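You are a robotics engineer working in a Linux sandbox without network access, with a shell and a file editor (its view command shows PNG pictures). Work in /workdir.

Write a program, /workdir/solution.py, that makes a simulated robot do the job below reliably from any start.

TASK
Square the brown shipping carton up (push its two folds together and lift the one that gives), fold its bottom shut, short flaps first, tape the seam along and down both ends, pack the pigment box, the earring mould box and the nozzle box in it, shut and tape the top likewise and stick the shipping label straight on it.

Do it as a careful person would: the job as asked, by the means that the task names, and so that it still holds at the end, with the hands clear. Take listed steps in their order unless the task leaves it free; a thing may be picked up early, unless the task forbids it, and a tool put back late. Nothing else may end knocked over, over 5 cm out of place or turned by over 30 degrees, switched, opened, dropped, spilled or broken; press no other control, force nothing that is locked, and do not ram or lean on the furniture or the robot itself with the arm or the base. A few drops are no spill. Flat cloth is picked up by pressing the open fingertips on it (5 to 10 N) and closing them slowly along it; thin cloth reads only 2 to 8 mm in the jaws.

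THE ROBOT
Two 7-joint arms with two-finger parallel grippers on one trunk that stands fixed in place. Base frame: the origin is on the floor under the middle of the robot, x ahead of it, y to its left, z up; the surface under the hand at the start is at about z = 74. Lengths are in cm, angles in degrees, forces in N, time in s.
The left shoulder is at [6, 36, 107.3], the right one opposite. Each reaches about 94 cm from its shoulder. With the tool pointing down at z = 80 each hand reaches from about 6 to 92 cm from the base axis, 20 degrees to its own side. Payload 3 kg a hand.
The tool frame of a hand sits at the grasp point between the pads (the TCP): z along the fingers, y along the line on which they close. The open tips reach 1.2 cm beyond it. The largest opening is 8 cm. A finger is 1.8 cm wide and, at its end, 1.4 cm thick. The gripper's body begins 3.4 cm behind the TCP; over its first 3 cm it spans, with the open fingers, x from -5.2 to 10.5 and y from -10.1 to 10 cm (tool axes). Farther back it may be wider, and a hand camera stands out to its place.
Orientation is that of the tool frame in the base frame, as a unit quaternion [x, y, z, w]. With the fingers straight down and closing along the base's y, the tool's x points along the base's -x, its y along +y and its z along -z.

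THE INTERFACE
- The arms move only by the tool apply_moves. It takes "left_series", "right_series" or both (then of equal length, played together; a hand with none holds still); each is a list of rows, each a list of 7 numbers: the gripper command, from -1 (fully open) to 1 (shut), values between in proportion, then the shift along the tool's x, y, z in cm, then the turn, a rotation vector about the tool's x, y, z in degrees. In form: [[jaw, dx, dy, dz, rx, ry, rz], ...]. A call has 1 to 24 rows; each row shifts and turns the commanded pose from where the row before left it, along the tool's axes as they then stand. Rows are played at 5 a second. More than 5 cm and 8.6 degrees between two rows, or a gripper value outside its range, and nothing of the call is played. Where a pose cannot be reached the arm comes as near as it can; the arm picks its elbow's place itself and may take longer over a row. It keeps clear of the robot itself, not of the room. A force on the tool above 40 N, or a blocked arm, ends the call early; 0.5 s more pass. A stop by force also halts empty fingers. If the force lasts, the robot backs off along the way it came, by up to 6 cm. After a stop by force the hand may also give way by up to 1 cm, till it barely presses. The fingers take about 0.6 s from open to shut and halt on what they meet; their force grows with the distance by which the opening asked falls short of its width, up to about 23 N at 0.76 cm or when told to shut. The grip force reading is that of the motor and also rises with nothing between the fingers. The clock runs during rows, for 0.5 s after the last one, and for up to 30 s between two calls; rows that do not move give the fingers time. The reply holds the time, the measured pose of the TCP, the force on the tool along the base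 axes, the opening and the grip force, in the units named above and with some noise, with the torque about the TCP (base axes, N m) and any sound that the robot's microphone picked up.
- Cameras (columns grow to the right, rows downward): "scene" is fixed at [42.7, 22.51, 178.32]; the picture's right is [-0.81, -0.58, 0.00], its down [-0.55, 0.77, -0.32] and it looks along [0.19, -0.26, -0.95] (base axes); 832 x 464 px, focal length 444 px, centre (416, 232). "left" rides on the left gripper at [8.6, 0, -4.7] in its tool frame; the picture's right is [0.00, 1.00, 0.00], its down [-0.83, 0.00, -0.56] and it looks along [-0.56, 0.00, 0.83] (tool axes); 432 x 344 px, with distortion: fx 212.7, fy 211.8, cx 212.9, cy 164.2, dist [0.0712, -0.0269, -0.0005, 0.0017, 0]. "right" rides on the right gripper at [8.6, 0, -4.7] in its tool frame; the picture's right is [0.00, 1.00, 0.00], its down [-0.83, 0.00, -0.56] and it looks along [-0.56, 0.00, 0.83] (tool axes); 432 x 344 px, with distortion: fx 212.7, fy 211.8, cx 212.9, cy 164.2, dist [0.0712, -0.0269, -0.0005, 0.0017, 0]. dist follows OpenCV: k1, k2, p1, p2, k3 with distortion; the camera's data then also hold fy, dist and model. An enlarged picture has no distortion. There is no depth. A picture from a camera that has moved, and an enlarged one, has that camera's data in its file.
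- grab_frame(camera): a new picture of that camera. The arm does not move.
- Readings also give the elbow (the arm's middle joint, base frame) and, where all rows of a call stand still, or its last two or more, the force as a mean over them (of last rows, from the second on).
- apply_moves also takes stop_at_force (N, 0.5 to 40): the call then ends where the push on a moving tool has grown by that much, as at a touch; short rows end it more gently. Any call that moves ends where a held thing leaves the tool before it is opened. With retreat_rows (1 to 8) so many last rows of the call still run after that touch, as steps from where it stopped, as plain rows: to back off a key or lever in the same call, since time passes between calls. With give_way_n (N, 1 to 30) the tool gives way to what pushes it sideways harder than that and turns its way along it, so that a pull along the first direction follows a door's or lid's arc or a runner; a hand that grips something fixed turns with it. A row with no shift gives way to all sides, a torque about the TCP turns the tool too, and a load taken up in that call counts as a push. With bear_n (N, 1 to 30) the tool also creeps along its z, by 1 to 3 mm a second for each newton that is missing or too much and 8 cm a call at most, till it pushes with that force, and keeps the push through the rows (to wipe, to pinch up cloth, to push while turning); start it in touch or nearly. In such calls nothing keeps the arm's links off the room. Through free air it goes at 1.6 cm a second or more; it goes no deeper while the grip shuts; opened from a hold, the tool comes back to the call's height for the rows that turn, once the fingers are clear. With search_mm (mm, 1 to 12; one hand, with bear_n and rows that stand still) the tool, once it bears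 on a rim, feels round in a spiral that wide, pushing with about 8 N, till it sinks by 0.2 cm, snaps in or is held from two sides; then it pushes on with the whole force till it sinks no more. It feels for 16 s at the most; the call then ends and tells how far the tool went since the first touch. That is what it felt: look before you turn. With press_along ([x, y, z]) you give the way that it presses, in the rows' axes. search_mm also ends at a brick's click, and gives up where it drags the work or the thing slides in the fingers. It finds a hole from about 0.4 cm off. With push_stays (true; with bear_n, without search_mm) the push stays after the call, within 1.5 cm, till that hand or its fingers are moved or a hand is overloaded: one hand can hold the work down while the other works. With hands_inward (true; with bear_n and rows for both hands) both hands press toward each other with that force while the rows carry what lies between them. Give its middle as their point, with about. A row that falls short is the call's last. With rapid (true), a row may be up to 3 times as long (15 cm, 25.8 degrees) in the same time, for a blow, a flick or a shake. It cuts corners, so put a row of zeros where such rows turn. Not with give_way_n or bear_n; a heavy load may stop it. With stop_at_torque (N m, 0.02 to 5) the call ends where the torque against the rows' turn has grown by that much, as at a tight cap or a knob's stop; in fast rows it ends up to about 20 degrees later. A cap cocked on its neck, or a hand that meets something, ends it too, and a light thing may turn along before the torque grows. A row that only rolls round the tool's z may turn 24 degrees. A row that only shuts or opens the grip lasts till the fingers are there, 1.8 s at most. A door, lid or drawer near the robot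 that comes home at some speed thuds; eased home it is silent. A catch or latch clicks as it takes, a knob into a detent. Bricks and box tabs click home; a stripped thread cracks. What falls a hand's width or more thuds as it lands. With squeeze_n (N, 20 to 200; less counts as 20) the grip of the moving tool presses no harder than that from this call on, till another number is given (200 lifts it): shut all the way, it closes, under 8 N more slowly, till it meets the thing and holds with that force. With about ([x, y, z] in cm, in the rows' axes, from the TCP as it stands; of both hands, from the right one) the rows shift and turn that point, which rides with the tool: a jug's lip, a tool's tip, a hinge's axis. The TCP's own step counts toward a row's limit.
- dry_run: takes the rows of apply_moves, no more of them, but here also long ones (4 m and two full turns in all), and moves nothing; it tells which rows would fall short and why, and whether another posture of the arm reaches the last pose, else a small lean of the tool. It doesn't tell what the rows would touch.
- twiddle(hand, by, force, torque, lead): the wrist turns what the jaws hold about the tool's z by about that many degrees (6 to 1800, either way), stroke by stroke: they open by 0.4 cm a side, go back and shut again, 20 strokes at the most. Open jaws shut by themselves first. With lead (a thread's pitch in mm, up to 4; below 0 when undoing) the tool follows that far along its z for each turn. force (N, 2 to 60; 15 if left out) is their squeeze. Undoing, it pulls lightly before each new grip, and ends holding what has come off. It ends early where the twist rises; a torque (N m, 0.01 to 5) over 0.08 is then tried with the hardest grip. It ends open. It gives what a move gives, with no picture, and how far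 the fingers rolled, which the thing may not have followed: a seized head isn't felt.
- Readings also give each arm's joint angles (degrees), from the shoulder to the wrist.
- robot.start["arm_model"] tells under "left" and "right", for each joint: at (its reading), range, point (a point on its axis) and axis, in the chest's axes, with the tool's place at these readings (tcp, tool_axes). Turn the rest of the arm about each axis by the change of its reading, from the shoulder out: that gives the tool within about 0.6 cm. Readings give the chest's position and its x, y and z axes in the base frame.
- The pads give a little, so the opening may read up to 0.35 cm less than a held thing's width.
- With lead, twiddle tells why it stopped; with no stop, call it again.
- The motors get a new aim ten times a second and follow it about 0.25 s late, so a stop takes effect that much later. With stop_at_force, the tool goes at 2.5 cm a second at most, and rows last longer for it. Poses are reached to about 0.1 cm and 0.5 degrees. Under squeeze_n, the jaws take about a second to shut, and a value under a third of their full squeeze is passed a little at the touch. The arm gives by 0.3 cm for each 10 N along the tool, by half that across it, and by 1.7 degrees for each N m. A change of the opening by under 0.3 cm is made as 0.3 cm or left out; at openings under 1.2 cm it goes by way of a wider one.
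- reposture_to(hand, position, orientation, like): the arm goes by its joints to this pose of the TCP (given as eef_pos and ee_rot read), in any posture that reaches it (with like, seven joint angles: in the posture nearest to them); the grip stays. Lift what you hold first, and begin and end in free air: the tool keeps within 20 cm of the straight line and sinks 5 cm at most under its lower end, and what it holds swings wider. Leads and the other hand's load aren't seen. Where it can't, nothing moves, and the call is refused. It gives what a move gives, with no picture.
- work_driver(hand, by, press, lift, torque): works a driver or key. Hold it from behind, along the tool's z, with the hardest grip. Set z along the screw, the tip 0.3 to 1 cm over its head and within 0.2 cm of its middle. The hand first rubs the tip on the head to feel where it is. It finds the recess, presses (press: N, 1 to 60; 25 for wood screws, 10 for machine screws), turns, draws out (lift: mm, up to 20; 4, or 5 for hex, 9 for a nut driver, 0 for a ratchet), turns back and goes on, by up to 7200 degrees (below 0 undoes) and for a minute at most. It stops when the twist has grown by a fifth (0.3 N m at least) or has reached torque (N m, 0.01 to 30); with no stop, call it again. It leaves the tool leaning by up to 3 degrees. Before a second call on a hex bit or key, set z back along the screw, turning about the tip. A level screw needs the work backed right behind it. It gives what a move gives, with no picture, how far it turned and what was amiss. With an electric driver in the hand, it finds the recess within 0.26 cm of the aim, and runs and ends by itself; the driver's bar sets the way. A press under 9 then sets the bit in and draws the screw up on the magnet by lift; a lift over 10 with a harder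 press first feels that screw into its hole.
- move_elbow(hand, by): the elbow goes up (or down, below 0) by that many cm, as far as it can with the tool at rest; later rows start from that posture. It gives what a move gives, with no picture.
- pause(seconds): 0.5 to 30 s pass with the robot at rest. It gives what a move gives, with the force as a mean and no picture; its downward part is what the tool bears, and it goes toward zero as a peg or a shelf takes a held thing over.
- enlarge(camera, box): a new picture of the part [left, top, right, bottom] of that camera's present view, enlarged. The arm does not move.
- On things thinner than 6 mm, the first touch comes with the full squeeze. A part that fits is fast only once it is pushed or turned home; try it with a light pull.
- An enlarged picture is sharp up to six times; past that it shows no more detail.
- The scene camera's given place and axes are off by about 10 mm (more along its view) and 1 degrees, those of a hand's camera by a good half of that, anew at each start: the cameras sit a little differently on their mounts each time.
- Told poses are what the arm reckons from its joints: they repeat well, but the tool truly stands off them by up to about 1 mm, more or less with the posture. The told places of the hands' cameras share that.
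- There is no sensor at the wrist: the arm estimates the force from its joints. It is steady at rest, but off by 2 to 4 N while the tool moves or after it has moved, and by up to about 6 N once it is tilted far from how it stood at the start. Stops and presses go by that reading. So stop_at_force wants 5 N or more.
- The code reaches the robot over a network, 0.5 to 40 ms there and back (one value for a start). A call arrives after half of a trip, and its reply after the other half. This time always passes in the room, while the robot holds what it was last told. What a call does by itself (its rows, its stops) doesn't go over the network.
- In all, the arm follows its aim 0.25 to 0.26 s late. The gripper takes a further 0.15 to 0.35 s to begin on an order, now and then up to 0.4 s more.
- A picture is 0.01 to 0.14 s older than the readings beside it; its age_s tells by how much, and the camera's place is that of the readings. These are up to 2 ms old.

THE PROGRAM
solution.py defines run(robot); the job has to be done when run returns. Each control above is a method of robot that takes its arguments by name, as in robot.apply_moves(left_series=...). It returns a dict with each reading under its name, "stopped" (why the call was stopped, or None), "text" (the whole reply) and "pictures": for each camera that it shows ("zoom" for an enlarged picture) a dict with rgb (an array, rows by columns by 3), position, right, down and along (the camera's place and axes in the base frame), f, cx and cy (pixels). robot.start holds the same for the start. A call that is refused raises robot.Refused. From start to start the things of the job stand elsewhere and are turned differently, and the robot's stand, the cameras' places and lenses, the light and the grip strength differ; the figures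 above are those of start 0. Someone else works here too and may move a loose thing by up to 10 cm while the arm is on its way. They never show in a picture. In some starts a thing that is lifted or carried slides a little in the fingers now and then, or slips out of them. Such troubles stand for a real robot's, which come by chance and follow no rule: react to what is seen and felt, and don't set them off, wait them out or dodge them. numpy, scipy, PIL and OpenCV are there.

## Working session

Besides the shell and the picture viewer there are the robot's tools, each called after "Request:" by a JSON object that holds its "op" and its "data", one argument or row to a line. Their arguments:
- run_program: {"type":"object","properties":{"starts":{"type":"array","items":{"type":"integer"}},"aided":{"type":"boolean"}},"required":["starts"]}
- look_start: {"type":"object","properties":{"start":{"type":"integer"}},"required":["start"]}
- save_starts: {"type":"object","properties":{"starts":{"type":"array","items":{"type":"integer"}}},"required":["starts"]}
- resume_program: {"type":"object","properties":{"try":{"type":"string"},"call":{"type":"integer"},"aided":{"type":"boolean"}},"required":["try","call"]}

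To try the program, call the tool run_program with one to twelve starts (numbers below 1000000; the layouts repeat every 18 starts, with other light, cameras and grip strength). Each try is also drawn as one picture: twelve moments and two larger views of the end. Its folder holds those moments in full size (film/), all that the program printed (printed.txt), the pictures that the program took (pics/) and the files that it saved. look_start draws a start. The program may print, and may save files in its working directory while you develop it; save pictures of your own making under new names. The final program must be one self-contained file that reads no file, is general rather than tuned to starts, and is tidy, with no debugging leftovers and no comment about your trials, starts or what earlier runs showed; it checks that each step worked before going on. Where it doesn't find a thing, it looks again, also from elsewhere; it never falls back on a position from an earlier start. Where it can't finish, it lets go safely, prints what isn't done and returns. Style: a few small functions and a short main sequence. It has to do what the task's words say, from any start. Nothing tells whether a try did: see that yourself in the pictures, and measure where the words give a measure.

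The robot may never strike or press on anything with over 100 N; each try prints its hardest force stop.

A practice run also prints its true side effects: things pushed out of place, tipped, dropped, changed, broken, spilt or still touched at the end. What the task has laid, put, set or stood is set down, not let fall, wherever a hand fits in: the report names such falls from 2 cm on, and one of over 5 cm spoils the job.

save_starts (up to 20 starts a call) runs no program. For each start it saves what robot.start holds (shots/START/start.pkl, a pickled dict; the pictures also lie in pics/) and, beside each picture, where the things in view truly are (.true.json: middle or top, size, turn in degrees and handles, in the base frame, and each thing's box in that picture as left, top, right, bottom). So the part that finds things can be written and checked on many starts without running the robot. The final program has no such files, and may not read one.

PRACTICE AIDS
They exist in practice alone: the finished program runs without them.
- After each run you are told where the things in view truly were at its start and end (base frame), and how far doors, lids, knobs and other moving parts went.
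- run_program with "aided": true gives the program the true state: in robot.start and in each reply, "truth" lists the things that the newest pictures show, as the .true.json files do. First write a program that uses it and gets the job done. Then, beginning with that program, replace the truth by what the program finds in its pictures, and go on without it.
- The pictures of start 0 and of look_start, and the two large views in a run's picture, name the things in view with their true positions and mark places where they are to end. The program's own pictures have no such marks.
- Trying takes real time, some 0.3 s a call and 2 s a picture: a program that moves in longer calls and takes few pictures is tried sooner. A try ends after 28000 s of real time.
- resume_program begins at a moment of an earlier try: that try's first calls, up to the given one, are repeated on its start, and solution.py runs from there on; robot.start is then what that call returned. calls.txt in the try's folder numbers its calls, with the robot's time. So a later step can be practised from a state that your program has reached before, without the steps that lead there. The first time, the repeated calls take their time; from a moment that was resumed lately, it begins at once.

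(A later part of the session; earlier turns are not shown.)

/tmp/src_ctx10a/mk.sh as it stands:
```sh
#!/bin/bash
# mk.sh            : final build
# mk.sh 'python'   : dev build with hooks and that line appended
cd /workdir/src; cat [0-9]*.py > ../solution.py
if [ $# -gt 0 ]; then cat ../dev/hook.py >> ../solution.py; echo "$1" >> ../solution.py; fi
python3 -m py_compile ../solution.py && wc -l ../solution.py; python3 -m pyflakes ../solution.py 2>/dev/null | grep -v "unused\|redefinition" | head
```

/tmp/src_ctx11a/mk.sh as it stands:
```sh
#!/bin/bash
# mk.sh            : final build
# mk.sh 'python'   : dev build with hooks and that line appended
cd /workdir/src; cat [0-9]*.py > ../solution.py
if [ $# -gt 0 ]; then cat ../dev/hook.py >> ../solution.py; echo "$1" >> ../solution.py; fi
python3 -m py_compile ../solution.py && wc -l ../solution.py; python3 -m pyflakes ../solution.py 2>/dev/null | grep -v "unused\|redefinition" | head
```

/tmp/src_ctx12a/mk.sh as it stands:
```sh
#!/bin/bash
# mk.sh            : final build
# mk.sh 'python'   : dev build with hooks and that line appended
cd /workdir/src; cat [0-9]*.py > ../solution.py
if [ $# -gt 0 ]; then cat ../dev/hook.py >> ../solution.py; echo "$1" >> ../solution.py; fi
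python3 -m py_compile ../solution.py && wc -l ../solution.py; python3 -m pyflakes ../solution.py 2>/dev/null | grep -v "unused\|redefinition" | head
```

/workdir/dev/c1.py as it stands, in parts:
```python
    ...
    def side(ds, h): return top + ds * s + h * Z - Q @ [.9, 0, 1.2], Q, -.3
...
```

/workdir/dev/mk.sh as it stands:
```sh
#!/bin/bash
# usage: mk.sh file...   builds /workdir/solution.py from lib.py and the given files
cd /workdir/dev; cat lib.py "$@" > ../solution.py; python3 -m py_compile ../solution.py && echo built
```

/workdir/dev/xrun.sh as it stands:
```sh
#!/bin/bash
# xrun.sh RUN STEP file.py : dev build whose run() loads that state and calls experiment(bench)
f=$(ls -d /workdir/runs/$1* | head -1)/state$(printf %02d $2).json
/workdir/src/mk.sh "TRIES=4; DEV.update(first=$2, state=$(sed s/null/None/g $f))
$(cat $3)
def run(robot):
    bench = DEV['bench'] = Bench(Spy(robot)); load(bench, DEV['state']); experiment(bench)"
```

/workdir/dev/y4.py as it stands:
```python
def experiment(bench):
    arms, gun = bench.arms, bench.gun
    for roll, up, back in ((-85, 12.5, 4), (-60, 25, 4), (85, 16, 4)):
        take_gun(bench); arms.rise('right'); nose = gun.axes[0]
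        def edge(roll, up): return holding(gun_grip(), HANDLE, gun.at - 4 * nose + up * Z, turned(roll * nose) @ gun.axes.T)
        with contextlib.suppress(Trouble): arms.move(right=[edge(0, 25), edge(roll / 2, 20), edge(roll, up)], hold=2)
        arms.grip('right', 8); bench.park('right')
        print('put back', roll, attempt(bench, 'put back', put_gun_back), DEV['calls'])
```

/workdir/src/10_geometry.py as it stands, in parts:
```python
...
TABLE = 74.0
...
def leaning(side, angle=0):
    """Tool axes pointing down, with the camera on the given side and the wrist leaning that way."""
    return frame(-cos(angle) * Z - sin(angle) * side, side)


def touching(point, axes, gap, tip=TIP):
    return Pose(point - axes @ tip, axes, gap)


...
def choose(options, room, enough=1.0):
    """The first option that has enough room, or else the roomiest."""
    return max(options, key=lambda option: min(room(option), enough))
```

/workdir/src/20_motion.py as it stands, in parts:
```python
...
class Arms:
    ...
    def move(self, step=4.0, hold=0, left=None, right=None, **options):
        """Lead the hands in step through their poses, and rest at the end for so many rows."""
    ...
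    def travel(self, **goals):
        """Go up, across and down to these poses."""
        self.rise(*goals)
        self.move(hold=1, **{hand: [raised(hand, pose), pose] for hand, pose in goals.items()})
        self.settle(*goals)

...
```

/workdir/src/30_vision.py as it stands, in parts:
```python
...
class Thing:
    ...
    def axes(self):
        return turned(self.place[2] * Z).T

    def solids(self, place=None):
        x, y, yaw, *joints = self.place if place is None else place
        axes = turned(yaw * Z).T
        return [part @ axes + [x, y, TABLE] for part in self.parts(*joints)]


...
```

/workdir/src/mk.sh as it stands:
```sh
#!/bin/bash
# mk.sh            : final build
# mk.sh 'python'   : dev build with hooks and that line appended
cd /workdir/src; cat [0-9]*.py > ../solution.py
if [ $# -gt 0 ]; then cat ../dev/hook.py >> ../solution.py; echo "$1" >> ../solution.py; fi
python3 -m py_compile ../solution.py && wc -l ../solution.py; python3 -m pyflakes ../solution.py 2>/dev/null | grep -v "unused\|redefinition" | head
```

View /tmp/m.png

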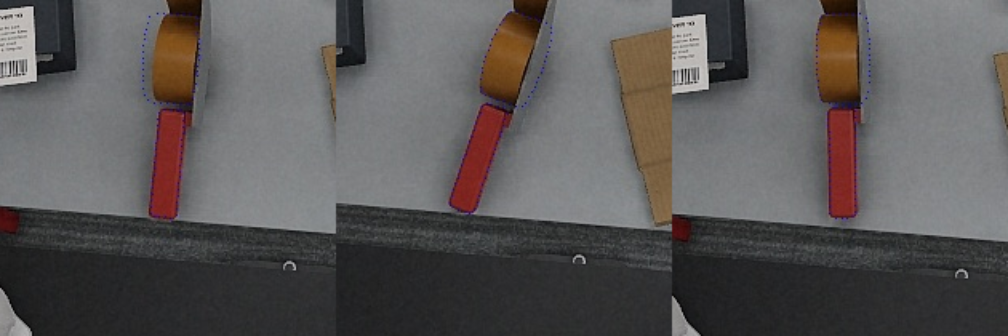

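```bash
cd /workdir; python3 - <<'E'
import sys; sys.path.insert(0,'dev'); from ed import sub
sub('60', '''    top = gun.solids()[1].mean(0) * (X + Y) + (TABLE + 9) * Z
    push = choose([gun.axes[1], -gun.axes[1]], lambda way: cloud.query(top + 9 * way - 6 * Z)[0], 7)
    bench.arms.travel(right=touching(top - 7 * push, leaning(gun.axes[0]), 0))
    bench.arms.move(1, 4, right=touching(top + 2.5 * push, leaning(gun.axes[0]), 0))
''', '''    foot = gun.solids()[1].mean(0) * (X + Y) + TABLE * Z
    way = choose([gun.axes[1], -gun.axes[1]], lambda side: cloud.query(foot + 9 * side + 3 * Z)[0], 7)
    path = [touching(foot + ahead * way + up * Z, leaning(gun.axes[0]), 0) for ahead, up in ((-7, 6), (0, 11.3), (3, 11))]
    bench.arms.travel(right=path[0])
    bench.arms.move(1, 4, right=path[1:])
''')
sub('60', '"""Push a gun that stands on its edge onto its side."""', '"""Push a gun that stands on its edge onto its side; a level push would only slide it."""')
E
sed -i 's/TRIES=2/TRIES=4/' dev/xrun.sh; sed -i 's/((85, 12.5, -4), (-85, 12.5, 4), (-85, 20, 4))/((-85, 12.5, 4), (-60, 25, 4), (85, 16, 4))/' dev/y4.py; dev/xrun.sh 091_start1 1 dev/y4.py
```

```text
1500 ../solution.py
```

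Request:
{"op": "resume_program", "data": {
  "try": "091_start1",
  "call": 34,
  "aided": true
}}

```text
start 1: the program crashed; ended at 302 s after 130 calls; force stops 3, the hardest at 56 N; side effects: po gun is still touched; picture: runs/099_start1/film.png
truly, at the start (base frame, cm): pigment box middle [60.6, -15.7, 75.7], turned -90.0 degrees; brown shipping carton inside top [31.6, -18.5, 81.3], turned -73.0 degrees; earring mould box middle [62.2, -27.9, 75.5], turned -140.0 degrees; nozzle box middle [56.8, -7.1, 75.4], turned -175.0 degrees; shipping label middle [39.1, 32.7, 81.5], turned -78.0 degrees; brown shipping carton back wall middle [40.1, -30.5, 75.1], turned to 178.0 degrees (shut 90.0, open 0.0); brown shipping carton back top flap middle [48.3, -27.9, 75.1], turned to 0.0 degrees (shut 90.0, open 0.0); red tape gun middle [44.1, 11.6, 76.9], turned -4.0 degrees; brown shipping carton back bottom flap middle [31.8, -33.1, 75.1], turned to 0.0 degrees (shut 90.0, open 0.0); brown shipping carton front top flap middle [44.1, -14.6, 74.2], turned to 0.0 degrees (shut 90.0, open 0.0); brown shipping carton left top flap middle [42.8, -11.8, 74.8], turned to 0.0 degrees (shut 90.0, open 0.0); brown shipping carton left wall middle [35.0, -14.3, 74.8], turned to 2.0 degrees (shut 90.0, open 0.0); brown shipping carton front bottom flap middle [27.6, -19.8, 74.2], turned to 0.0 degrees (shut 90.0, open 0.0); brown shipping carton left bottom flap middle [27.1, -16.8, 74.8], turned to 0.0 degrees (shut 90.0, open 0.0); leaflet middle [79.0, -15.9, 87.3], turned -91.0 degrees; label feeder middle [42.6, 33.5, 77.7], turned -78.0 degrees
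truly, at the end (base frame, cm): brown shipping carton middle [35.9, -17.2, 74.2], turned -73.0 degrees; pigment box middle [60.6, -15.7, 75.7], turned -90.0 degrees; brown shipping carton inside top [31.6, -18.5, 81.3], turned -73.0 degrees; earring mould box middle [62.2, -27.9, 75.5], turned -140.0 degrees; nozzle box middle [56.8, -7.1, 75.4], turned -175.0 degrees; shipping label middle [39.1, 32.7, 81.5], turned -78.0 degrees; red tape gun middle [44.3, 13.0, 94.7], turned -4.0 degrees; label feeder middle [42.6, 33.5, 77.7], turned -78.0 degrees; brown shipping carton left top flap middle [42.8, -11.8, 74.8], turned to 0.0 degrees (shut 90.0, open 0.0); brown shipping carton left wall middle [35.0, -14.3, 74.8], turned to 2.0 degrees (shut 90.0, open 0.0); brown shipping carton front top flap middle [44.1, -14.6, 74.2], turned to 0.0 degrees (shut 90.0, open 0.0); brown shipping carton left bottom flap middle [27.1, -16.8, 74.8], turned to 0.0 degrees (shut 90.0, open 0.0); brown shipping carton front bottom flap middle [27.6, -19.8, 74.2], turned to 0.0 degrees (shut 90.0, open 0.0); brown shipping carton back top flap middle [48.3, -27.9, 75.1], turned to 0.0 degrees (shut 90.0, open 0.0)
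truly, parts that move: brown shipping carton back wall turns from 90 (shut) to 0 (open) degrees: 178 at the start, 178 to 178 on the way, 178 at the end; brown shipping carton back top flap turns from 90 (shut) to 0 (open) degrees: 0 at the start, 0 to 0 on the way, 0 at the end; brown shipping carton back bottom flap turns from 90 (shut) to 0 (open) degrees: 0 at the start, 0 to 0 on the way, 0 at the end; brown shipping carton front top flap turns from 90 (shut) to 0 (open) degrees: 0 at the start, 0 to 0 on the way, 0 at the end; brown shipping carton left top flap turns from 90 (shut) to 0 (open) degrees: 0 at the start, 0 to 0 on the way, 0 at the end; brown shipping carton left wall turns from 90 (shut) to 0 (open) degrees: 2 at the start, 2 to 2 on the way, 2 at the end; brown shipping carton front bottom flap turns from 90 (shut) to 0 (open) degrees: 0 at the start, 0 to 0 on the way, 0 at the end; brown shipping carton left bottom flap turns from 90 (shut) to 0 (open) degrees: 0 at the start, 0 to 0 on the way, 0 at the end
Trying to put back: a move was stopped: stopped in row 8 (right hand): the force on the tool passed its limit at 44 N (the readings are from after the stop); the commanded pose is now the measured one
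Trying to put back: a move was stopped: stopped in row 8 (right hand): the force on the tool passed its limit at 56 N (the readings are from after the stop); the commanded pose is now the measured one
Trying to put back: a move was stopped: stopped in row 8 (right hand): the force on the tool passed its limit at 52 N (the readings are from after the stop); the commanded pose is now the measured one
put back -85 True 123
put back -60 True 154
Traceback (most recent call last):
  File "solution.py", line 1500, in run
    bench = DEV['bench'] = Bench(Spy(robot)); load(bench, DEV['state']); experiment(bench)
                                                                         ~~~~~~~~~~^^^^^^^
  File "solution.py", line 1496, in experiment
    with contextlib.suppress(Trouble): arms.move(right=[edge(0, 25), edge(roll / 2, 20), edge(roll, up)], hold=2)
                                       ~~~~~~~~~^^^^^^^^^^^^^^^^^^^^^^^^^^^^^^^^^^^^^^^^^^^^^^^^^^^^^^^^^^^^^^^^^
  File "solution.py", line 239, in move
    played = self.play({hand: path[:24] for hand, path in paths.items()}, options)
  File "solution.py", line 249, in play
    self.note(self.robot.apply_moves(**series, **options))
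              ~~~~~~~~~~~~~~~~~~~~~~^^^^^^^^^^^^^^^^^^^^^
  File "solution.py", line 1404, in call
    r = f(**k); DEV['calls'] += 1
Refused: row 1 steps farther than a row can; nothing moved
```

```bash
cd /workdir; cut -c1-200 runs/099*/log.txt
```

```text
  L1 tape gu q1.00 [44 12 -4] err  
  L2 tape gu q0.99 [44 12 -4] err [-0.11  0.19 -0.24] 
  L3 tape gu q0.72 [39 12 -4] err [-1.88  0.07 -0.23] 
   . 51 travel:270  stopped in row 8 (right hand): the force on the tool passed its limit at 44 N (the readings are from after the stop); the commanded pose is now the measured one
Trying to put back: a move was stopped: stopped in row 8 (right hand): the force on the tool passed its limit at 44 N (the readings are from after the stop); the commanded pose is now the measured one
  L4 carton q1.00 [ 36 -17 -73   2] err [-0.03  0.08  0.17] BW=178
  L5 tape gu q0.73 [39 12 -3] err [-0.48  0.05 -0.49] 
   . 68 travel:270 r[ 0 -3  7] stopped in row 8 (right hand): the force on the tool passed its limit at 56 N (the readings are from after the stop); the commanded pose is now the measured one
Trying to put back: a move was stopped: stopped in row 8 (right hand): the force on the tool passed its limit at 56 N (the readings are from after the stop); the commanded pose is now the measured one
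  L6 carton q1.00 [ 36 -17 -73   2] err [-0.02  0.06  0.15] BW=178
  L7 tape gu q0.72 [39 12 -3] err [-0.41  0.05 -0.15] 
   . 85 travel:270  stopped in row 8 (right hand): the force on the tool passed its limit at 52 N (the readings are from after the stop); the commanded pose is now the measured one
Trying to put back: a move was stopped: stopped in row 8 (right hand): the force on the tool passed its limit at 52 N (the readings are from after the stop); the commanded pose is now the measured one
  L8 carton q1.00 [ 36 -17 -73   2] err [-0.02  0.06  0.16] BW=178
  L9 tape gu q0.72 [39 12 -3] err [-0.41  0.04 -0.67] 
   . 102 travel:270 r[ 2 -1 16]
  L10 tape gu q0.67 [40 25  6] err [0.88 2.4  2.36] 
  L11 tape gu q0.77 [39 24  4] err [ 0.26  1.87 -0.07] 
  L12 tape gu q1.00 [44 12 -4] err [ 0.13  0.04 -0.23] 
put back -85 True 123
  L13 tape gu q1.00 [44 12 -4] err [ 0.14  0.04 -0.22] 
  L14 tape gu q0.98 [44 12 -4] err [-0.14  0.14 -0.08] 
   . 132 experiment:1496 r[ 0  2 -4]
  L15 tape gu q1.00 [37  1 37] err [-0.05 -0.05  0.68] 
  L16 tape gu q1.00 [37  1 37] err [-0.06 -0.06  0.7 ] 
  L17 tape gu q0.96 [37  1 36] err [-0.23 -0.05  0.08] 
  L18 tape gu q1.00 [44 12 -4] err [ 0.16  0.09 -0.1 ] 
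put back -60 True 154
  L19 tape gu q1.00 [44 12 -4] err [ 0.16  0.1  -0.1 ] 
  L20 tape gu q0.96 [44 12 -4] err [-0.06  0.18 -0.1 ] 
   . 163 experiment:1496  right hand out of reach, approached as far as the arm can: row 11 (row 11: joint 6 at its end (1 is at the shoulder); short by 0.7 cm and 7.0 degrees)
```

```bash
cd /workdir; python3 - <<'E'
import sys; sys.path.insert(0,'dev'); from ed import sub
sub('60', '''    path = [touching(foot + ahead * way + up * Z, leaning(gun.axes[0]), 0) for''', '''    axes = leaning(-way, 25) if way[1] > 0 else leaning(way, -25)
    path = [touching(foot + ahead * way + up * Z, axes, 0) for''')
E
sed -i 's/((-85, 12.5, 4), (-60, 25, 4), (85, 16, 4))/((85, 12.5, 4), (-85, 12.5, 4))/; s/suppress(Trouble)/suppress(Exception)/' dev/y4.py; dev/xrun.sh 091_start17 1 dev/y4.py
```

```text
1501 ../solution.py
```

Request:
{"op": "resume_program", "data": {
  "try": "091_start17",
  "call": 33,
  "aided": true
}}

```text
start 17: the program ran to its end; ended at 316 s after 141 calls; force stops 1, the hardest at 56 N; side effects: po gun on the floor; picture: runs/100_start17/film.png
truly, at the start (base frame, cm): brown shipping carton middle [44.0, 2.7, 74.2], turned -83.0 degrees; pigment box middle [69.3, -3.6, 75.7], turned -138.0 degrees; brown shipping carton inside top [39.6, 2.1, 81.3], turned -83.0 degrees; earring mould box middle [67.7, -19.6, 75.5], turned 143.0 degrees; nozzle box middle [64.1, 10.1, 75.4], turned 170.0 degrees; shipping label middle [48.6, 42.5, 81.5], turned -94.0 degrees; brown shipping carton back top flap middle [54.3, -10.2, 75.1], turned to 0.0 degrees (shut 90.0, open 0.0); label feeder middle [52.1, 42.3, 77.7], turned -94.0 degrees; red tape gun middle [59.4, 26.0, 76.9], turned -5.0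 degrees; brown shipping carton back wall middle [45.7, -11.2, 75.1], turned to 178.0 degrees (shut 90.0, open 0.0); leaflet middle [88.5, -3.3, 87.3], turned -85.0 degrees; brown shipping carton front top flap middle [52.6, 3.7, 74.2], turned to 0.0 degrees (shut 90.0, open 0.0); brown shipping carton back bottom flap middle [37.1, -12.3, 75.1], turned to 0.0 degrees (shut 90.0, open 0.0); brown shipping carton left top flap middle [51.8, 6.7, 74.8], turned to 0.0 degrees (shut 90.0, open 0.0); brown shipping carton left wall middle [43.6, 5.7, 74.8], turned to 2.0 degrees (shut 90.0, open 0.0); brown shipping carton left bottom flap middle [35.5, 4.7, 74.8], turned to 0.0 degrees (shut 90.0, open 0.0)
truly, at the end (base frame, cm): brown shipping carton middle [44.0, 2.7, 74.2], turned -83.0 degrees; pigment box middle [69.3, -3.6, 75.7], turned -138.0 degrees; brown shipping carton inside top [39.6, 2.1, 81.3], turned -83.0 degrees; earring mould box middle [67.7, -19.6, 75.5], turned 143.0 degrees; nozzle box middle [64.1, 10.1, 75.4], turned 170.0 degrees; shipping label middle [48.6, 42.5, 81.5], turned -94.0 degrees; label feeder middle [52.1, 42.3, 77.7], turned -94.0 degrees
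truly, parts that move: brown shipping carton back top flap turns from 90 (shut) to 0 (open) degrees: 0 at the start, 0 to 0 on the way, 0 at the end; brown shipping carton back wall turns from 90 (shut) to 0 (open) degrees: 178 at the start, 178 to 178 on the way, 178 at the end; brown shipping carton front top flap turns from 90 (shut) to 0 (open) degrees: 0 at the start, 0 to 0 on the way, 0 at the end; brown shipping carton back bottom flap turns from 90 (shut) to 0 (open) degrees: 0 at the start, 0 to 0 on the way, 0 at the end; brown shipping carton left top flap turns from 90 (shut) to 0 (open) degrees: 0 at the start, 0 to 0 on the way, 0 at the end; brown shipping carton left wall turns from 90 (shut) to 0 (open) degrees: 2 at the start, 2 to 2 on the way, 2 at the end; brown shipping carton left bottom flap turns from 90 (shut) to 0 (open) degrees: 0 at the start, 0 to 0 on the way, 0 at the end; brown shipping carton front bottom flap turns from 90 (shut) to 0 (open) degrees: 0 at the start, 0 to 0 on the way, 0 at the end
Trying to put back: a move was stopped: stopped in row 10 (right hand): the force on the tool passed its limit at 56 N (the readings are from after the stop); the commanded pose is now the measured one
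put back 85 True 86
Trying to put back: a hand could not get where it had to
While backing off: a hand could not get where it had to
Trying to put back: the tape gun is not to be seen
Trying to put back: the tape gun is not to be seen
Trying to put back: the tape gun is not to be seen
put back -85 False 173
```

```bash
cd /workdir; cut -c1-200 runs/100*/log.txt
```

```text
  L1 tape gu q1.00 [59 26 -5] err  
  L2 tape gu q0.93 [59 26 -4] err [-0.07 -0.04  0.66] 
   . 41 rise:265 r[ 0 -1 -6]
  L3 tape gu q0.71 [62 25  0] err [-4.69 -0.29  2.92] 
  L4 tape gu q1.00 [61 34 15] err [-0.1   0.19  0.26] 
  L5 tape gu q0.94 [61 34 16] err [0.08 0.01 0.55] 
   . 59 turn_gun_up:1028  stopped in row 10 (right hand): the force on the tool passed its limit at 56 N (the readings are from after the stop); the commanded pose is now the measured one
Trying to put back: a move was stopped: stopped in row 10 (right hand): the force on the tool passed its limit at 56 N (the readings are from after the stop); the commanded pose is now the measured on
  L6 carton q1.00 [ 44   3 -83   2] err [ 0.   -0.01  0.32] BW=178
  L7 tape gu q1.00 [61 34 15] err [-0.1   0.19  0.26] 
  L8 tape gu q0.94 [61 34 15] err [ 0.09 -0.04  0.47] 
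   . 78 grip:261 r[ 0 -3  8]
  L9 tape gu q1.00 [59 26 -4] err [-0.04  0.16 -0.1 ] 
put back 85 True 86
  L10 tape gu q1.00 [59 26 -4] err [-0.04  0.15 -0.2 ] 
  L11 tape gu q0.94 [59 26 -4] err [-0.01 -0.12  0.02] 
   . 94 rise:265 r[ 0 -1 -5]
   . 95 experiment:1497  right hand out of reach, approached as far as the arm can: row 6 (row 6: the arm is stretched; short by 0.8 cm and 7.0 degrees)
   . 96 grip:261  heard: thud
  L12 tape gu q0.97 [ 58  27 -26] err [-0.08  0.16  0.  ] 
  L13 tape gu q0.92 [ 58  27 -26] err [ 0.02 -0.06  0.26] 
   . 105 grip:261 r[-2 -5  8]
   . 106 turn_gun_up:1032  right hand out of reach, approached as far as the arm can: row 23 (row 23: the arm is stretched; short by 1.5 cm and 1.0 degrees)
Trying to put back: a hand could not get where it had to
   . 107 <lambda>:1349 r[ 0  0 -5] right hand out of reach, approached as far as the arm can: row 2 (row 2: the arm is stretched; short by 1.1 cm and 0.0 degrees)
While backing off: a hand could not get where it had to
   . 108 reposture:276 r[ 0  0 -5]
   . 109 travel:270  heard: thud, thud
  L14 carton q1.00 [ 44   3 -83   2] err [ 0.01 -0.    0.31] BW=178
  L15 tape gu q0.26 [ 58  27 -26] err [ 26.72  77.54 -20.74] 
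  L16 tape gu q0.48 [ 58  27 -26] err [ 26.72  77.54 -20.74] 
  L17 tape gu q0.20 [ 58  27 -26] err [ 26.72  77.54 -20.74] 
Trying to put back: the tape gun is not to be seen
  L18 carton q0.99 [ 44   3 -83   2] err [ 0.01 -0.01  0.29] BW=178
  L19 tape gu q0.26 [ 58  27 -26] err [ 26.72  77.54 -20.74] 
  L20 tape gu q0.48 [ 58  27 -26] err [ 26.72  77.54 -20.74] 
  L21 tape gu q0.20 [ 58  27 -26] err [ 26.72  77.54 -20.74] 
Trying to put back: the tape gun is not to be seen
  L22 carton q0.99 [ 44   3 -83   2] err [ 0.01 -0.01  0.28] BW=178
  L23 tape gu q0.26 [ 58  27 -26] err [ 26.72  77.54 -20.74] 
  L24 tape gu q0.43 [ 58  27 -26] err [ 26.72  77.54 -20.74] 
  L25 tape gu q0.19 [ 58  27 -26] err [ 26.72  77.54 -20.74] 
Trying to put back: the tape gun is not to be seen
put back -85 False 173
```

```bash
cd /workdir; wc -l src/*; cat src/60_tape.py
```

```text
  179 src/10_geometry.py
  124 src/20_motion.py
  283 src/30_vision.py
   94 src/40_bench.py
  290 src/50_steps.py
  203 src/60_tape.py
  167 src/70_pack.py
   50 src/90_main.py
    6 src/mk.sh
 1396 total


# ------------------------------------------------------------------------------------ taping

def gun_grip(slip=np.zeros(6)):
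    """The gun's pose in the tool frame, once it has slipped by this shift and turn."""
    axes = leaning(-X, 17.6).T @ turned(slip[3:])
    return Pose(axes @ (slip[:3] - HANDLE), axes, 0)


def holding(grip, point, place, axes):
    """The hand's pose that brings this point of the gun to the place, with the gun along these axes."""
    tool = axes @ grip.axes.T
    return Pose(place - axes @ point - tool @ grip.at, tool, 0)


def roller_at(carton, grip, ahead, up, tilt):
    """The roller over the seam, measured from the middle of the top, with the gun's nose tilted from straight down."""
    far, left, _ = carton.axes
    nose = sin(tilt) * far - cos(tilt) * Z
    place = rim(carton) + ahead * far + (CARD / 2 + up) * Z
    return holding(grip, ROLLER, place, np.column_stack([nose, np.cross(nose, left), -left]))


def over_gun(gun, grip, up):
    return holding(grip, np.zeros(3), gun.at + up * Z, gun.axes.T)


def off_home(bench):
    return np.linalg.norm(bench.gun.solids()[0] - bench.gun_home.solids()[0], axis=1).max()


def tip_gun_over(bench, cloud):
    """Push a gun that stands on its edge onto its side; a level push would only slide it."""
    gun = bench.gun
    foot = gun.solids()[1].mean(0) * (X + Y) + TABLE * Z
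    way = choose([gun.axes[1], -gun.axes[1]], lambda side: cloud.query(foot + 9 * side + 3 * Z)[0], 7)
    axes = leaning(-way, 25) if way[1] > 0 else leaning(way, -25)
    path = [touching(foot + ahead * way + up * Z, axes, 0) for ahead, up in ((-7, 6), (0, 11.3), (3, 11))]
    bench.arms.travel(right=path[0])
    bench.arms.move(1, 4, right=path[1:])


def turn_gun_up(bench, cloud):
    """Lift the gun by the end of its handle, spin it the right side up and lay it down nose first."""
    arms, gun = bench.arms, bench.gun

    def by_end(lying, height, spin=0):
        end = lying.solids()[0][:8].mean(0) * (X + Y) + 2.3 * lying.axes[0]
        return Pose(end + (TABLE + height) * Z, leaning(-lying.axes[0]) @ turned(spin * Z), 0)

    def hanging(lying, tilt, spin, up=0):
        at = by_end(lying, 3.6 + 28 * cos(tilt) + up).at + (16 - 30 * sin(tilt)) * lying.axes[0]
        return Pose(at, leaning(-lying.axes[0], 28) @ turned(spin * Z), 0)
    arms.travel(right=by_end(gun, 16)._replace(gap=5))
    bench.confirm(gun, 'right')
    grasp = choose([by_end(gun, height) for height in (2.3, 3.5)], lambda pose: margin(cloud, right=[pose]), 0.3)
    arms.move(1.5, 1, right=grasp._replace(gap=5))
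    require(arms.grip('right', 0, squeeze_n=200) > 1.2, 'the gun is not in the fingers')
    goal = bench.gun_home if np.linalg.norm(gun.at - bench.gun_home.at) < 20 else gun
    spin = 180 * (gun.parts is not tape_gun)
    arms.move(1.5, 1, right=[hanging(gun, 15, 0, 6), hanging(goal, 15, spin, 6),
                             *(hanging(goal, tilt, spin) for tilt in (15, 30, 45, 57)), by_end(goal, 3.8, spin)])
    arms.grip('right', 5)


def find_gun(bench):
    """Find the gun, and see to it that it lies the right side up with room for the hand."""
    gun, cloud = bench.gun, bench.obstacles(*bench.carton.solids(), but=bench.gun)
    for _ in range(TRIES):
        bench.find(gun, 42)
        here, at_home = (margin(cloud, right=[over_gun(lying, gun_grip(), 0)]) for lying in (gun, bench.gun_home))
        if (gun.colour, gun.parts) in ON_EDGE:
            tip_gun_over(bench, cloud)
        elif gun.parts is not tape_gun or here < min(at_home - 0.5, 0):
            turn_gun_up(bench, cloud)
        else:
            return
    raise Trouble('the gun does not come to lie right')


def take_gun(bench):
    arms, gun = bench.arms, bench.gun
    find_gun(bench)
    arms.reposture('right', raised('right', over_gun(gun, gun_grip(), 14)), TAPING)
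    arms.travel(right=over_gun(gun, gun_grip(), 14)._replace(gap=4.5))
    bench.confirm(gun, 'right')
    if off_home(bench) < 1.5:
        bench.gun_home.place = gun.place.copy()
    arms.move(right=over_gun(gun, gun_grip(), 3)._replace(gap=4.5))
    arms.move(1, 1, right=over_gun(gun, gun_grip(), 0)._replace(gap=4.5))
    require(arms.grip('right', 0, squeeze_n=200) > 1.2, 'the gun is not in the fingers')


def lay_gun_down(bench, grip):
    arms, gun = bench.arms, bench.gun
    gun.place = bench.gun_home.place.copy()
    arms.move(2, right=shifted(arms.aim['right'], 8 * Z))
    bench.park('left')
    arms.move(right=[over_gun(gun, grip, 32), over_gun(gun, grip, 2)])
    arms.move(0.5, 2, right=over_gun(gun, grip, 0))
    arms.grip('right', 4.5)


def measure_grip(bench):
    """How the gun really sits in the right hand, from two views of its handle."""
    hand, views = bench.arms.pose('right'), []

    def beside(turn):
        return viewpoint(hand.at + 2 * Z, heading(bench.carton.place[2] + turn), 29, 18)
    first = choose(range(75, 116, 5), lambda turn: spare_reach('left', beside(turn)))
    for turn in (first, first + 40):
        bench.arms.move(hold=2, left=beside(turn))
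        views.append(bench.view('left', bench.gun, ['left']))

    def shapes(slip, view):
        grip = gun_grip(slip)
        return [view.project(hand.at + (grip.at + gun_handle(-4.05) @ grip.axes.T) @ hand.axes.T)]
    slip, quality = fit(views, 'red', shapes, np.zeros(6), [1, 0.02, 0.15, 0.1, 0.5, 0.1])
    require(quality > 0.5, 'the gun is not seen in the hand')
    return gun_grip(slip)


def lay_tape(bench, grip):
    """Roll the tape up the far wall, along the seam and down the near wall, and tear it off.

    The arm and the fingers give where the roller presses, so their readings tell where the card really is.
    """
    arms, carton = bench.arms, bench.carton

    def top(ahead, aside, up):
        return rim(carton) + np.array([ahead, aside, CARD / 2 + up]) @ carton.axes

    def roll(step, *stations):
        arms.move(step, 2, right=[roller_at(carton, grip, *station) for station in stations])
        hand = arms.pose('right')
        return carton.axes @ (hand.at + hand.axes @ (grip.at + grip.axes @ ROLLER) - top(0, 0, 0))

    def on_seam(aside, up):
        return touching(top(-5.2, aside, up), leaning(heading(carton.place[2] + 135), 15), 7.2)

    def on_edge(aside, up):
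        return touching(top(0, aside, up), leaning(carton.axes[1], 30), 5.2, TIP + 0.9 * X)
    arms.move(left=on_seam(12, 14))
    bench.confirm(carton, 'left', 'scene')
    roll(3, (13.5, -3.8, 10))
    arms.settle('right')
    arms.move(left=[on_seam(3, 8.5), on_seam(0, 6.5)])
    arms.move(0.7, 2, left=on_seam(0, -0.7))
    carton.place[4:] = 90
    require(bench.look(carton, 'left', 'scene', within=2, turns=(-4, 0, 4)), 'the seam is out of sight')
    arms.sounds.clear()
    carton.place[:2] += (roll(0.5, (13.5, -3.8, 10), (10.7, -3.8, 10))[0] - 11.4) * carton.axes[0, :2]
    roll(0.5, (10.7, -3.8, 10), (10.7, -1, 10))
    require('rip' in arms.sounds, 'the tape did not take')
    height = roll(0.5, *[(10.2 + 0.5 * cos(angle), sin(angle) - 0.2, 10) for angle in (0, 30, 60, 90)], (6, 0.8, 10))[2]
    grip = shifted(grip, (height - 1.2) * grip.axes[:, 0])
    arms.move(1, left=shifted(arms.aim['left'], 1.7 * Z))
    arms.move(left=[shifted(on_seam(8, 6), -3 * carton.axes[0]), on_edge(14, 6), on_edge(6.5, 3)])
    arms.move(0.7, 2, left=on_edge(6.5, -0.8))
    roll(1, *[(-9.7, 0.8, tilt) for tilt in range(10, 55, 4)])
    height = roll(0.3, (-10.5, 0.9, 54), (-11.6, 0.7, 54), (-12.3, 0, 54), (-12.4, -1.5, 54))[2]
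    require(height < -1.2, 'the roller is caught on the rim')
    heard, gap = len(arms.sounds), arms.pose('right').gap
    for wall in np.arange(-11, -9.4, 0.25):
        roll(0.3, (wall, -1.5, 54))
        if arms.pose('right').gap > gap + 0.045:
            break
    roll(0.4, (wall, -3, 54))
    require('snap' not in arms.sounds, 'the tape tore too soon')
    for tilt in range(54, 29, -4):
        if arms.sounds[-1] != 'snap':
            roll(0.4, (wall, -4.6, tilt))
    require('snap' in arms.sounds, 'the tape did not tear off')
    roll(1.5, (-13.5, -4.6, 38), (-16, 0, 30))
    require('rip' in arms.sounds[heard:], 'no tape ran down the near wall')


def tape_seam(bench):
    arms, carton, grip = bench.arms, bench.carton, gun_grip()
    turn_to(bench, facing(carton.at))
    take_gun(bench)
    try:
        arms.rise('right')
        arms.move(3, right=roller_at(carton, grip, 14, 8, 10))
        for joints in np.linspace(arms.readings['right_joint angles'], TAPING, 4)[1:]:
            arms.reposture('right', roller_at(carton, grip, 14, 8, 10), joints.tolist())
        grip = measure_grip(bench)
        lay_tape(bench, grip)
    finally:
        with contextlib.suppress(Trouble):
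            require(arms.pose('right').gap > 1.2, 'the gun has dropped')
            lay_gun_down(bench, grip)
    require(min(bench.watch(left=89, right=89, far=89, near=89)[:2]) > 65, 'the tape does not hold the flaps')


def put_gun_back(bench):
    find_gun(bench)
    if off_home(bench) > 3.5:
        take_gun(bench)
        lay_gun_down(bench, gun_grip())
        find_gun(bench)
    require(off_home(bench) <= 3.5, 'the gun is not in its place')
```

```bash
cd /workdir; cat src/10_geometry.py src/20_motion.py src/90_main.py
```

```text
"""Squares up, folds, tapes, packs and labels a shipping carton with two arms.

Lengths are in cm and angles in degrees. The scene camera tells roughly where things are; the
hand cameras, calibrated on the flat carton, measure them by fitting models to their outlines.
"""
import contextlib
import itertools
import re
from collections import namedtuple

import cv2
import numpy as np
from scipy.spatial import cKDTree
from scipy.spatial.transform import Rotation

X, Y, Z = np.eye(3)
TABLE = 74.0
HANDS = ('left', 'right')
CAMERAS = (*HANDS, 'scene')
SIDE = {'left': 1, 'right': -1}
SHOULDER = {'left': np.array([6, 36, 107.3]), 'right': np.array([6, -36, 107.3])}
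CAMERA = np.array([8.6, 0, -4.7])       # in the tool frame, as are the next two
TIP = np.array([0, 0, 1.2])
TIP_EDGE = np.array([-0.9, 0, 1.2])
REACH = (22.5, 71.2)                    # least and most, from the shoulder to the wrist
SAFE = TABLE + 33                       # hands travel at this height
TRUNK = 27                              # what is seen nearer than this x belongs to the robot
TRIES = 6

LONG, SHORT, FLAP, CARD = 20.0, 14.0, 7.1, 0.36
HALF_WALL = 5.05                        # of a long wall; the short ones are one card lower at each end
FLAT = 2                                # the skew of the flat carton
FLAPS = {'skew': 3, 'right': 4, 'far': 5, 'left': 6, 'near': 7}     # where these angles stand in the carton's place
UPRIGHT = [0, 0, 0, 130, 0, 50, -45]    # joints, elbow up and tool down
CLAMPING = {'left': [30, 40, 0, 110, 120, 60], 'right': [0, 45, 0, 100, 70, 95]}    # joints, hands facing each other
TAPING = [-50, 45, 65, 90, 0, 75, 65]   # joints, the right elbow out of the left arm's way
TIPPING = (245, 335)                    # the hands' roll before and after they tip the carton up
HANDLE = np.array([-4.2, -1.77, 2.9])   # where the tape gun is gripped, in its own frame
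ROLLER = np.array([14.15, -5.05, 2.9])
DEEPEST = 7.0                           # a hand's TCP gets no nearer than this to the table inside the carton
LABEL = (9.5, 6)
BOXES = {'pigment box': ('yellow', (9, 4.5, 3.5)), 'earring mould box': ('teal', (8.5, 4.8, 3)),
         'nozzle box': ('red', (7, 4, 2.8))}

Pose = namedtuple('Pose', 'at axes gap')


class Trouble(Exception):
    """A step did not go as planned."""


def require(condition, complaint):
    if not condition:
        raise Trouble(complaint)


# ---------------------------------------------------------------------------------- geometry

def sin(angle):
    return np.sin(np.radians(angle))


def cos(angle):
    return np.cos(np.radians(angle))


def unit(vector):
    return vector / max(np.linalg.norm(vector), 1e-9)


def heading(angle):
    return np.array([cos(angle), sin(angle), 0])


def bearing(vector):
    return np.degrees(np.arctan2(vector[1], vector[0]))


def turned(vector):
    """The rotation matrix of a rotation vector."""
    return Rotation.from_rotvec(vector, degrees=True).as_matrix()


def turn_of(matrix):
    return Rotation.from_matrix(matrix).as_rotvec(degrees=True)


def frame(z, x):
    z = unit(z)
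    x = unit(x - z * (x @ z))
    return np.column_stack([x, np.cross(z, x), z])


def leaning(side, angle=0):
    """Tool axes pointing down, with the camera on the given side and the wrist leaning that way."""
    return frame(-cos(angle) * Z - sin(angle) * side, side)


def touching(point, axes, gap, tip=TIP):
    return Pose(point - axes @ tip, axes, gap)


def shifted(pose, by):
    return pose._replace(at=pose.at + by)


def block(low, high, origin=np.zeros(3), axes=np.eye(3)):
    return origin + np.array(list(itertools.product(*zip(low, high)))) @ np.array(axes)


def disc(x, y, radius, low, high):
    return np.array([[x, y, z] + radius * heading(a) for z in (low, high) for a in range(0, 360, 15)])


def wrist_of(pose):
    return pose.at - 20.7 * pose.axes[:, 2]


def arm_spheres(hand, pose):
    """Centres and radii of spheres round the hand and forearm, and the wrist's distance from the shoulder."""
    parts = [(0, side * (pose.gap / 2 + 0.7), z, 1.0) for side in (1, -1) for z in (0.3, -1, -2.3)]
    parts += [(0, y, z, 2.5) for y in (-7.8, -4, 0, 4, 7.8) for z in (-5.8, -8.5)]
    parts += [(9, 0, -6.9, 2.5), (5, 0, -9, 2), (-4, 0, -6.4, 2.2)] + [(0, 0, z, 5.2) for z in (-14, -19, -24)]
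    parts = np.array(parts)
    wrist = wrist_of(pose) + 8.8 * frame(pose.axes[:, 2], SHOULDER[hand] - wrist_of(pose))[:, 0]
    stretch = np.linalg.norm(SHOULDER[hand] - wrist)
    up, _, back = frame(SHOULDER[hand] - wrist, Z).T
    bend = np.arccos(min(1, (stretch ** 2 + 39.3 ** 2 - 32.7 ** 2) / (2 * 39.3 * stretch)))
    forearm = wrist + np.outer([0, 7, 14, 21, 28], np.cos(bend) * back + np.sin(bend) * up)
    bulge = forearm[:2] + 8 * SIDE[hand] * unit(np.cross(back, pose.axes[:, 2]))
    return np.vstack([pose.at + parts[:, :3] @ pose.axes.T, bulge, forearm]), np.r_[parts[:, 3], 5, 4, [6] * 5], stretch


def spare_reach(hand, pose):
    stretch = arm_spheres(hand, pose)[2]
    return min(stretch - REACH[0], REACH[1] - stretch)


def raised(hand, pose):
    """The pose lifted to the height of travel, and drawn in where the arm would be stretched there."""
    pose = shifted(pose, Z * max(0, SAFE - pose.at[2]))
    return shifted(pose, unit(SHOULDER[hand] - wrist_of(pose)) * max(0, arm_spheres(hand, pose)[2] + 1.5 - REACH[1]))


def flat(pose):
    return pose.axes[2, 2] > -0.6


def left_bend(pose):
    """By what angle the left tool points to the left of its arm; a flat tool can't lie in line with the arm."""
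    return (bearing(pose.axes[:, 2]) - bearing(wrist_of(pose) - SHOULDER['left']) + 180) % 360 - 180


def attitude(hand, pose):
    """The tool's lean (a rotation vector's x and y), its heading, and how far that is from the wrist's dead zone."""
    lean = unit(np.cross(-Z, pose.axes[:, 2])) * np.degrees(np.arccos(min(1, -pose.axes[2, 2])))
    dead = bearing(wrist_of(pose) - SHOULDER[hand]) - 45 * SIDE[hand]
    twist = (bearing(turned(-lean) @ pose.axes[:, 0]) - dead) % 360
    return lean + Z * (dead + twist), min(twist, 360 - twist)


def point_cloud(solids):
    return cKDTree(np.vstack([np.linspace(a, b, 13) for solid in solids
                              for a, b in itertools.combinations(solid[::max(1, len(solid) // 16)], 2)]))


def margin(cloud, **poses):
    """The least room that these poses (hand=list) leave to the cloud and to the limit of the arm's reach."""
    least = np.inf
    for hand in poses:
        for pose in poses[hand]:
            centres, radii, _ = arm_spheres(hand, pose)
            least = min(least, spare_reach(hand, pose), np.min(cloud.query(centres)[0] - radii))
    return least


def choose(options, room, enough=1.0):
    """The first option that has enough room, or else the roomiest."""
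    return max(options, key=lambda option: min(room(option), enough))

# ------------------------------------------------------------------------------------ motion

def blend(hand, first, last):
    """Tool axes on the way between two poses, never twisting through the wrist's dead zone."""
    turn = turn_of(first.axes.T @ last.axes)
    if flat(first) or flat(last) or np.linalg.norm(turn) < 15:
        return lambda part: first.axes @ turned(part * turn)

    def axes_at(part, start=attitude(hand, first)[0], end=attitude(hand, last)[0]):
        now = start + part * (end - start)
        return turned(now * [1, 1, 0]) @ leaning(heading(now[2]))
    return axes_at


class Arms:
    """Moves the hands through poses in the base frame and keeps the latest readings."""

    def __init__(self, robot):
        self.robot, self.readings, self.sounds = robot, robot.start, []
        self.aim = {hand: self.pose(hand) for hand in HANDS}

    def pose(self, hand):
        axes = Rotation.from_quat(self.readings[hand + '_ee_rot']).as_matrix()
        return Pose(np.array(self.readings[hand + '_eef_pos']), axes, self.readings[hand + '_finger_gap'])

    def contorted(self, hand):
        return flat(self.pose(hand)) or abs(self.readings[hand + '_joint angles'][2]) > 80

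    def settle(self, *hands):
        """Take the measured pose as the one from which the next rows count."""
        for hand in hands:
            self.aim[hand] = self.pose(hand)._replace(gap=self.aim[hand].gap)

    def note(self, reply):
        self.readings = reply
        for line in re.findall('heard: (.*)', reply['text']):
            self.sounds += re.findall(r'\w+', line)

    def wait(self, seconds):
        self.note(self.robot.pause(seconds=seconds))

    def move(self, step=4.0, hold=0, left=None, right=None, **options):
        """Lead the hands in step through their poses, and rest at the end for so many rows."""
        ways = {hand: [self.aim[hand]] + ([way] if isinstance(way, Pose) else list(way))
                for hand, way in zip(HANDS, (left, right)) if way is not None}
        paths = {hand: [] for hand in ways}
        for i in range(1, max(map(len, ways.values()), default=0)):
            legs = {hand: (way[min(i - 1, len(way) - 1)], way[min(i, len(way) - 1)]) for hand, way in ways.items()}
            axes = {hand: blend(hand, a, b) for hand, (a, b) in legs.items()}
            swing = max(np.linalg.norm(turn_of(at(part).T @ at(part + 0.1)))
                        for at in axes.values() for part in (0, 0.45, 0.9)) * 10
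            length = max(np.linalg.norm(b.at - a.at) for a, b in legs.values())
            count = max(1, int(np.ceil(max(length / step, swing / 7.5) - 1e-6)))
            for hand, (a, b) in legs.items():
                paths[hand] += [Pose(a.at + part * (b.at - a.at), axes[hand](part), b.gap)
                                for part in np.arange(1, count + 1) / count]
        paths = {hand: path + path[-1:] * hold for hand, path in paths.items()}
        while any(paths.values()):
            played = self.play({hand: path[:24] for hand, path in paths.items()}, options)
            paths = {hand: path[played:] for hand, path in paths.items()}

    def play(self, paths, options):
        """Send one call; gives the number of rows played, since a row that falls a little short ends it."""
        series = {}
        for hand, path in paths.items():
            series[hand + '_series'] = [
                [float(np.clip(1 - b.gap / 4, -1, 1)), *map(float, a.axes.T @ (b.at - a.at)),
                 *map(float, turn_of(a.axes.T @ b.axes))] for a, b in zip([self.aim[hand]] + path, path)]
        self.note(self.robot.apply_moves(**series, **options))
        stopped = self.readings['stopped']
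        short = dict(re.findall(r'(\w+) hand out of reach\D*(\d+)', self.readings['text']))
        played = min(map(int, short.values()), default=24)
        self.aim.update({hand: path[:played][-1] for hand, path in paths.items()})
        misses = [np.linalg.norm(self.pose(hand).at - self.aim[hand].at) for hand in short]
        self.settle(*(paths if stopped else short))
        require(not stopped, f'a move was stopped: {stopped}')
        require(max(misses, default=0) < 0.95, 'a hand could not get where it had to')
        return played

    def grip(self, hand, gap, **options):
        self.move(**{hand: self.aim[hand]._replace(gap=gap)}, hold=4, **options)
        return self.pose(hand).gap

    def rise(self, *hands):
        self.move(**{hand: raised(hand, self.aim[hand]) for hand in hands if self.aim[hand].at[2] < SAFE - 3})

    def travel(self, **goals):
        """Go up, across and down to these poses."""
        self.rise(*goals)
        self.move(hold=1, **{hand: [raised(hand, pose), pose] for hand, pose in goals.items()})
        self.settle(*goals)

    def reposture(self, hand, pose, like):
        """Go by the joints to a pose in free air, in the posture nearest to these angles."""
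        require(self.pose(hand).at[2] > SAFE - 10, f'the {hand} hand does not come free')
        self.note(self.robot.reposture_to(hand=hand, position=pose.at.tolist(), like=like,
                                          orientation=Rotation.from_matrix(pose.axes).as_quat().tolist()))
        self.settle(hand)

    def retire(self, **goals):
        """Travel to poses in free air and take the usual posture there, with the elbow up."""
        if_possible = contextlib.suppress(Trouble, self.robot.Refused)
        for _ in range(8):
            with if_possible:
                self.rise(*goals)
        with if_possible:
            for hand in filter(self.contorted, goals):
                self.reposture(hand, goals[hand], UPRIGHT)
        with if_possible:
            self.travel(**goals)
        for hand, pose in goals.items():
            self.reposture(hand, pose, UPRIGHT)


def both(pairs):
    """A list of (left, right) poses as the arguments of Arms.move."""
    return dict(zip(HANDS, map(list, zip(*pairs))))


def viewpoint(target, side, distance, slope):
    """The pose from which a hand's camera looks down at the target from that side."""
    return touching(target + distance * (cos(slope) * side + sin(slope) * Z), leaning(side, 56 - slope), 8, CAMERA)



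# ----------------------------------------------------------------------------------- the job

def let_go(bench):
    """Back off, open the fingers and take the hands away."""
    arms = bench.arms
    arms.settle(*HANDS)
    for action in (lambda: arms.move(1, **{hand: shifted(pose, -2 * pose.axes[:, 2]) for hand, pose in arms.aim.items()}),
                   lambda: bench.park(*HANDS)):
        try:
            action()
        except Exception as trouble:
            print('While backing off:', trouble)


def attempt(bench, title, step, *arguments):
    for number in range(TRIES):
        try:
            if number and step is not survey:
                bench.watch()
            step(bench, *arguments)
            return True
        except Exception as trouble:
            print(f'Trying to {title}: {trouble}')
            let_go(bench)
    return False


def shutting(end):
    return [(f'open the long {end} flaps out', spread_long_flaps)] * (end == 'bottom') + [
        (f'fold the far {end} flap', fold_short_flap, 'far'), (f'fold the near {end} flap', fold_short_flap, 'near'),
        (f'fold the long {end} flaps', fold_long_flaps), (f'tape the {end}', tape_seam),
        ('put the tape gun back', put_gun_back)]


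STEPS = [('find the things', survey), ('square the carton up', square_up), ('stand it up', stand_on_top_flaps),
         ('turn it lengthwise', bring_to_work_place), *shutting('bottom'), ('turn it over', turn_over),
         ('open the long top flaps out', spread_long_flaps), ('pack the pigment box', pack, 'pigment box', -1, 0.8),
         ('pack the earring mould box', pack, 'earring mould box', 1, 0.8), ('pack the nozzle box', pack, 'nozzle box', -1, 4.3),
         ('bring the carton back', bring_to_work_place), *shutting('top'),
         ('take the label', take_label), ('stick the label on', stick_label), ('see it sit straight', check_label)]


def run(robot):
    bench = Bench(robot)
    undone = list(itertools.dropwhile(lambda step: attempt(bench, *step), STEPS))
    bench.waiting_gap['left'] = 8
    let_go(bench)
    print('Not done: ' + ', '.join(step[0] for step in undone) if undone else 'Done.')
```

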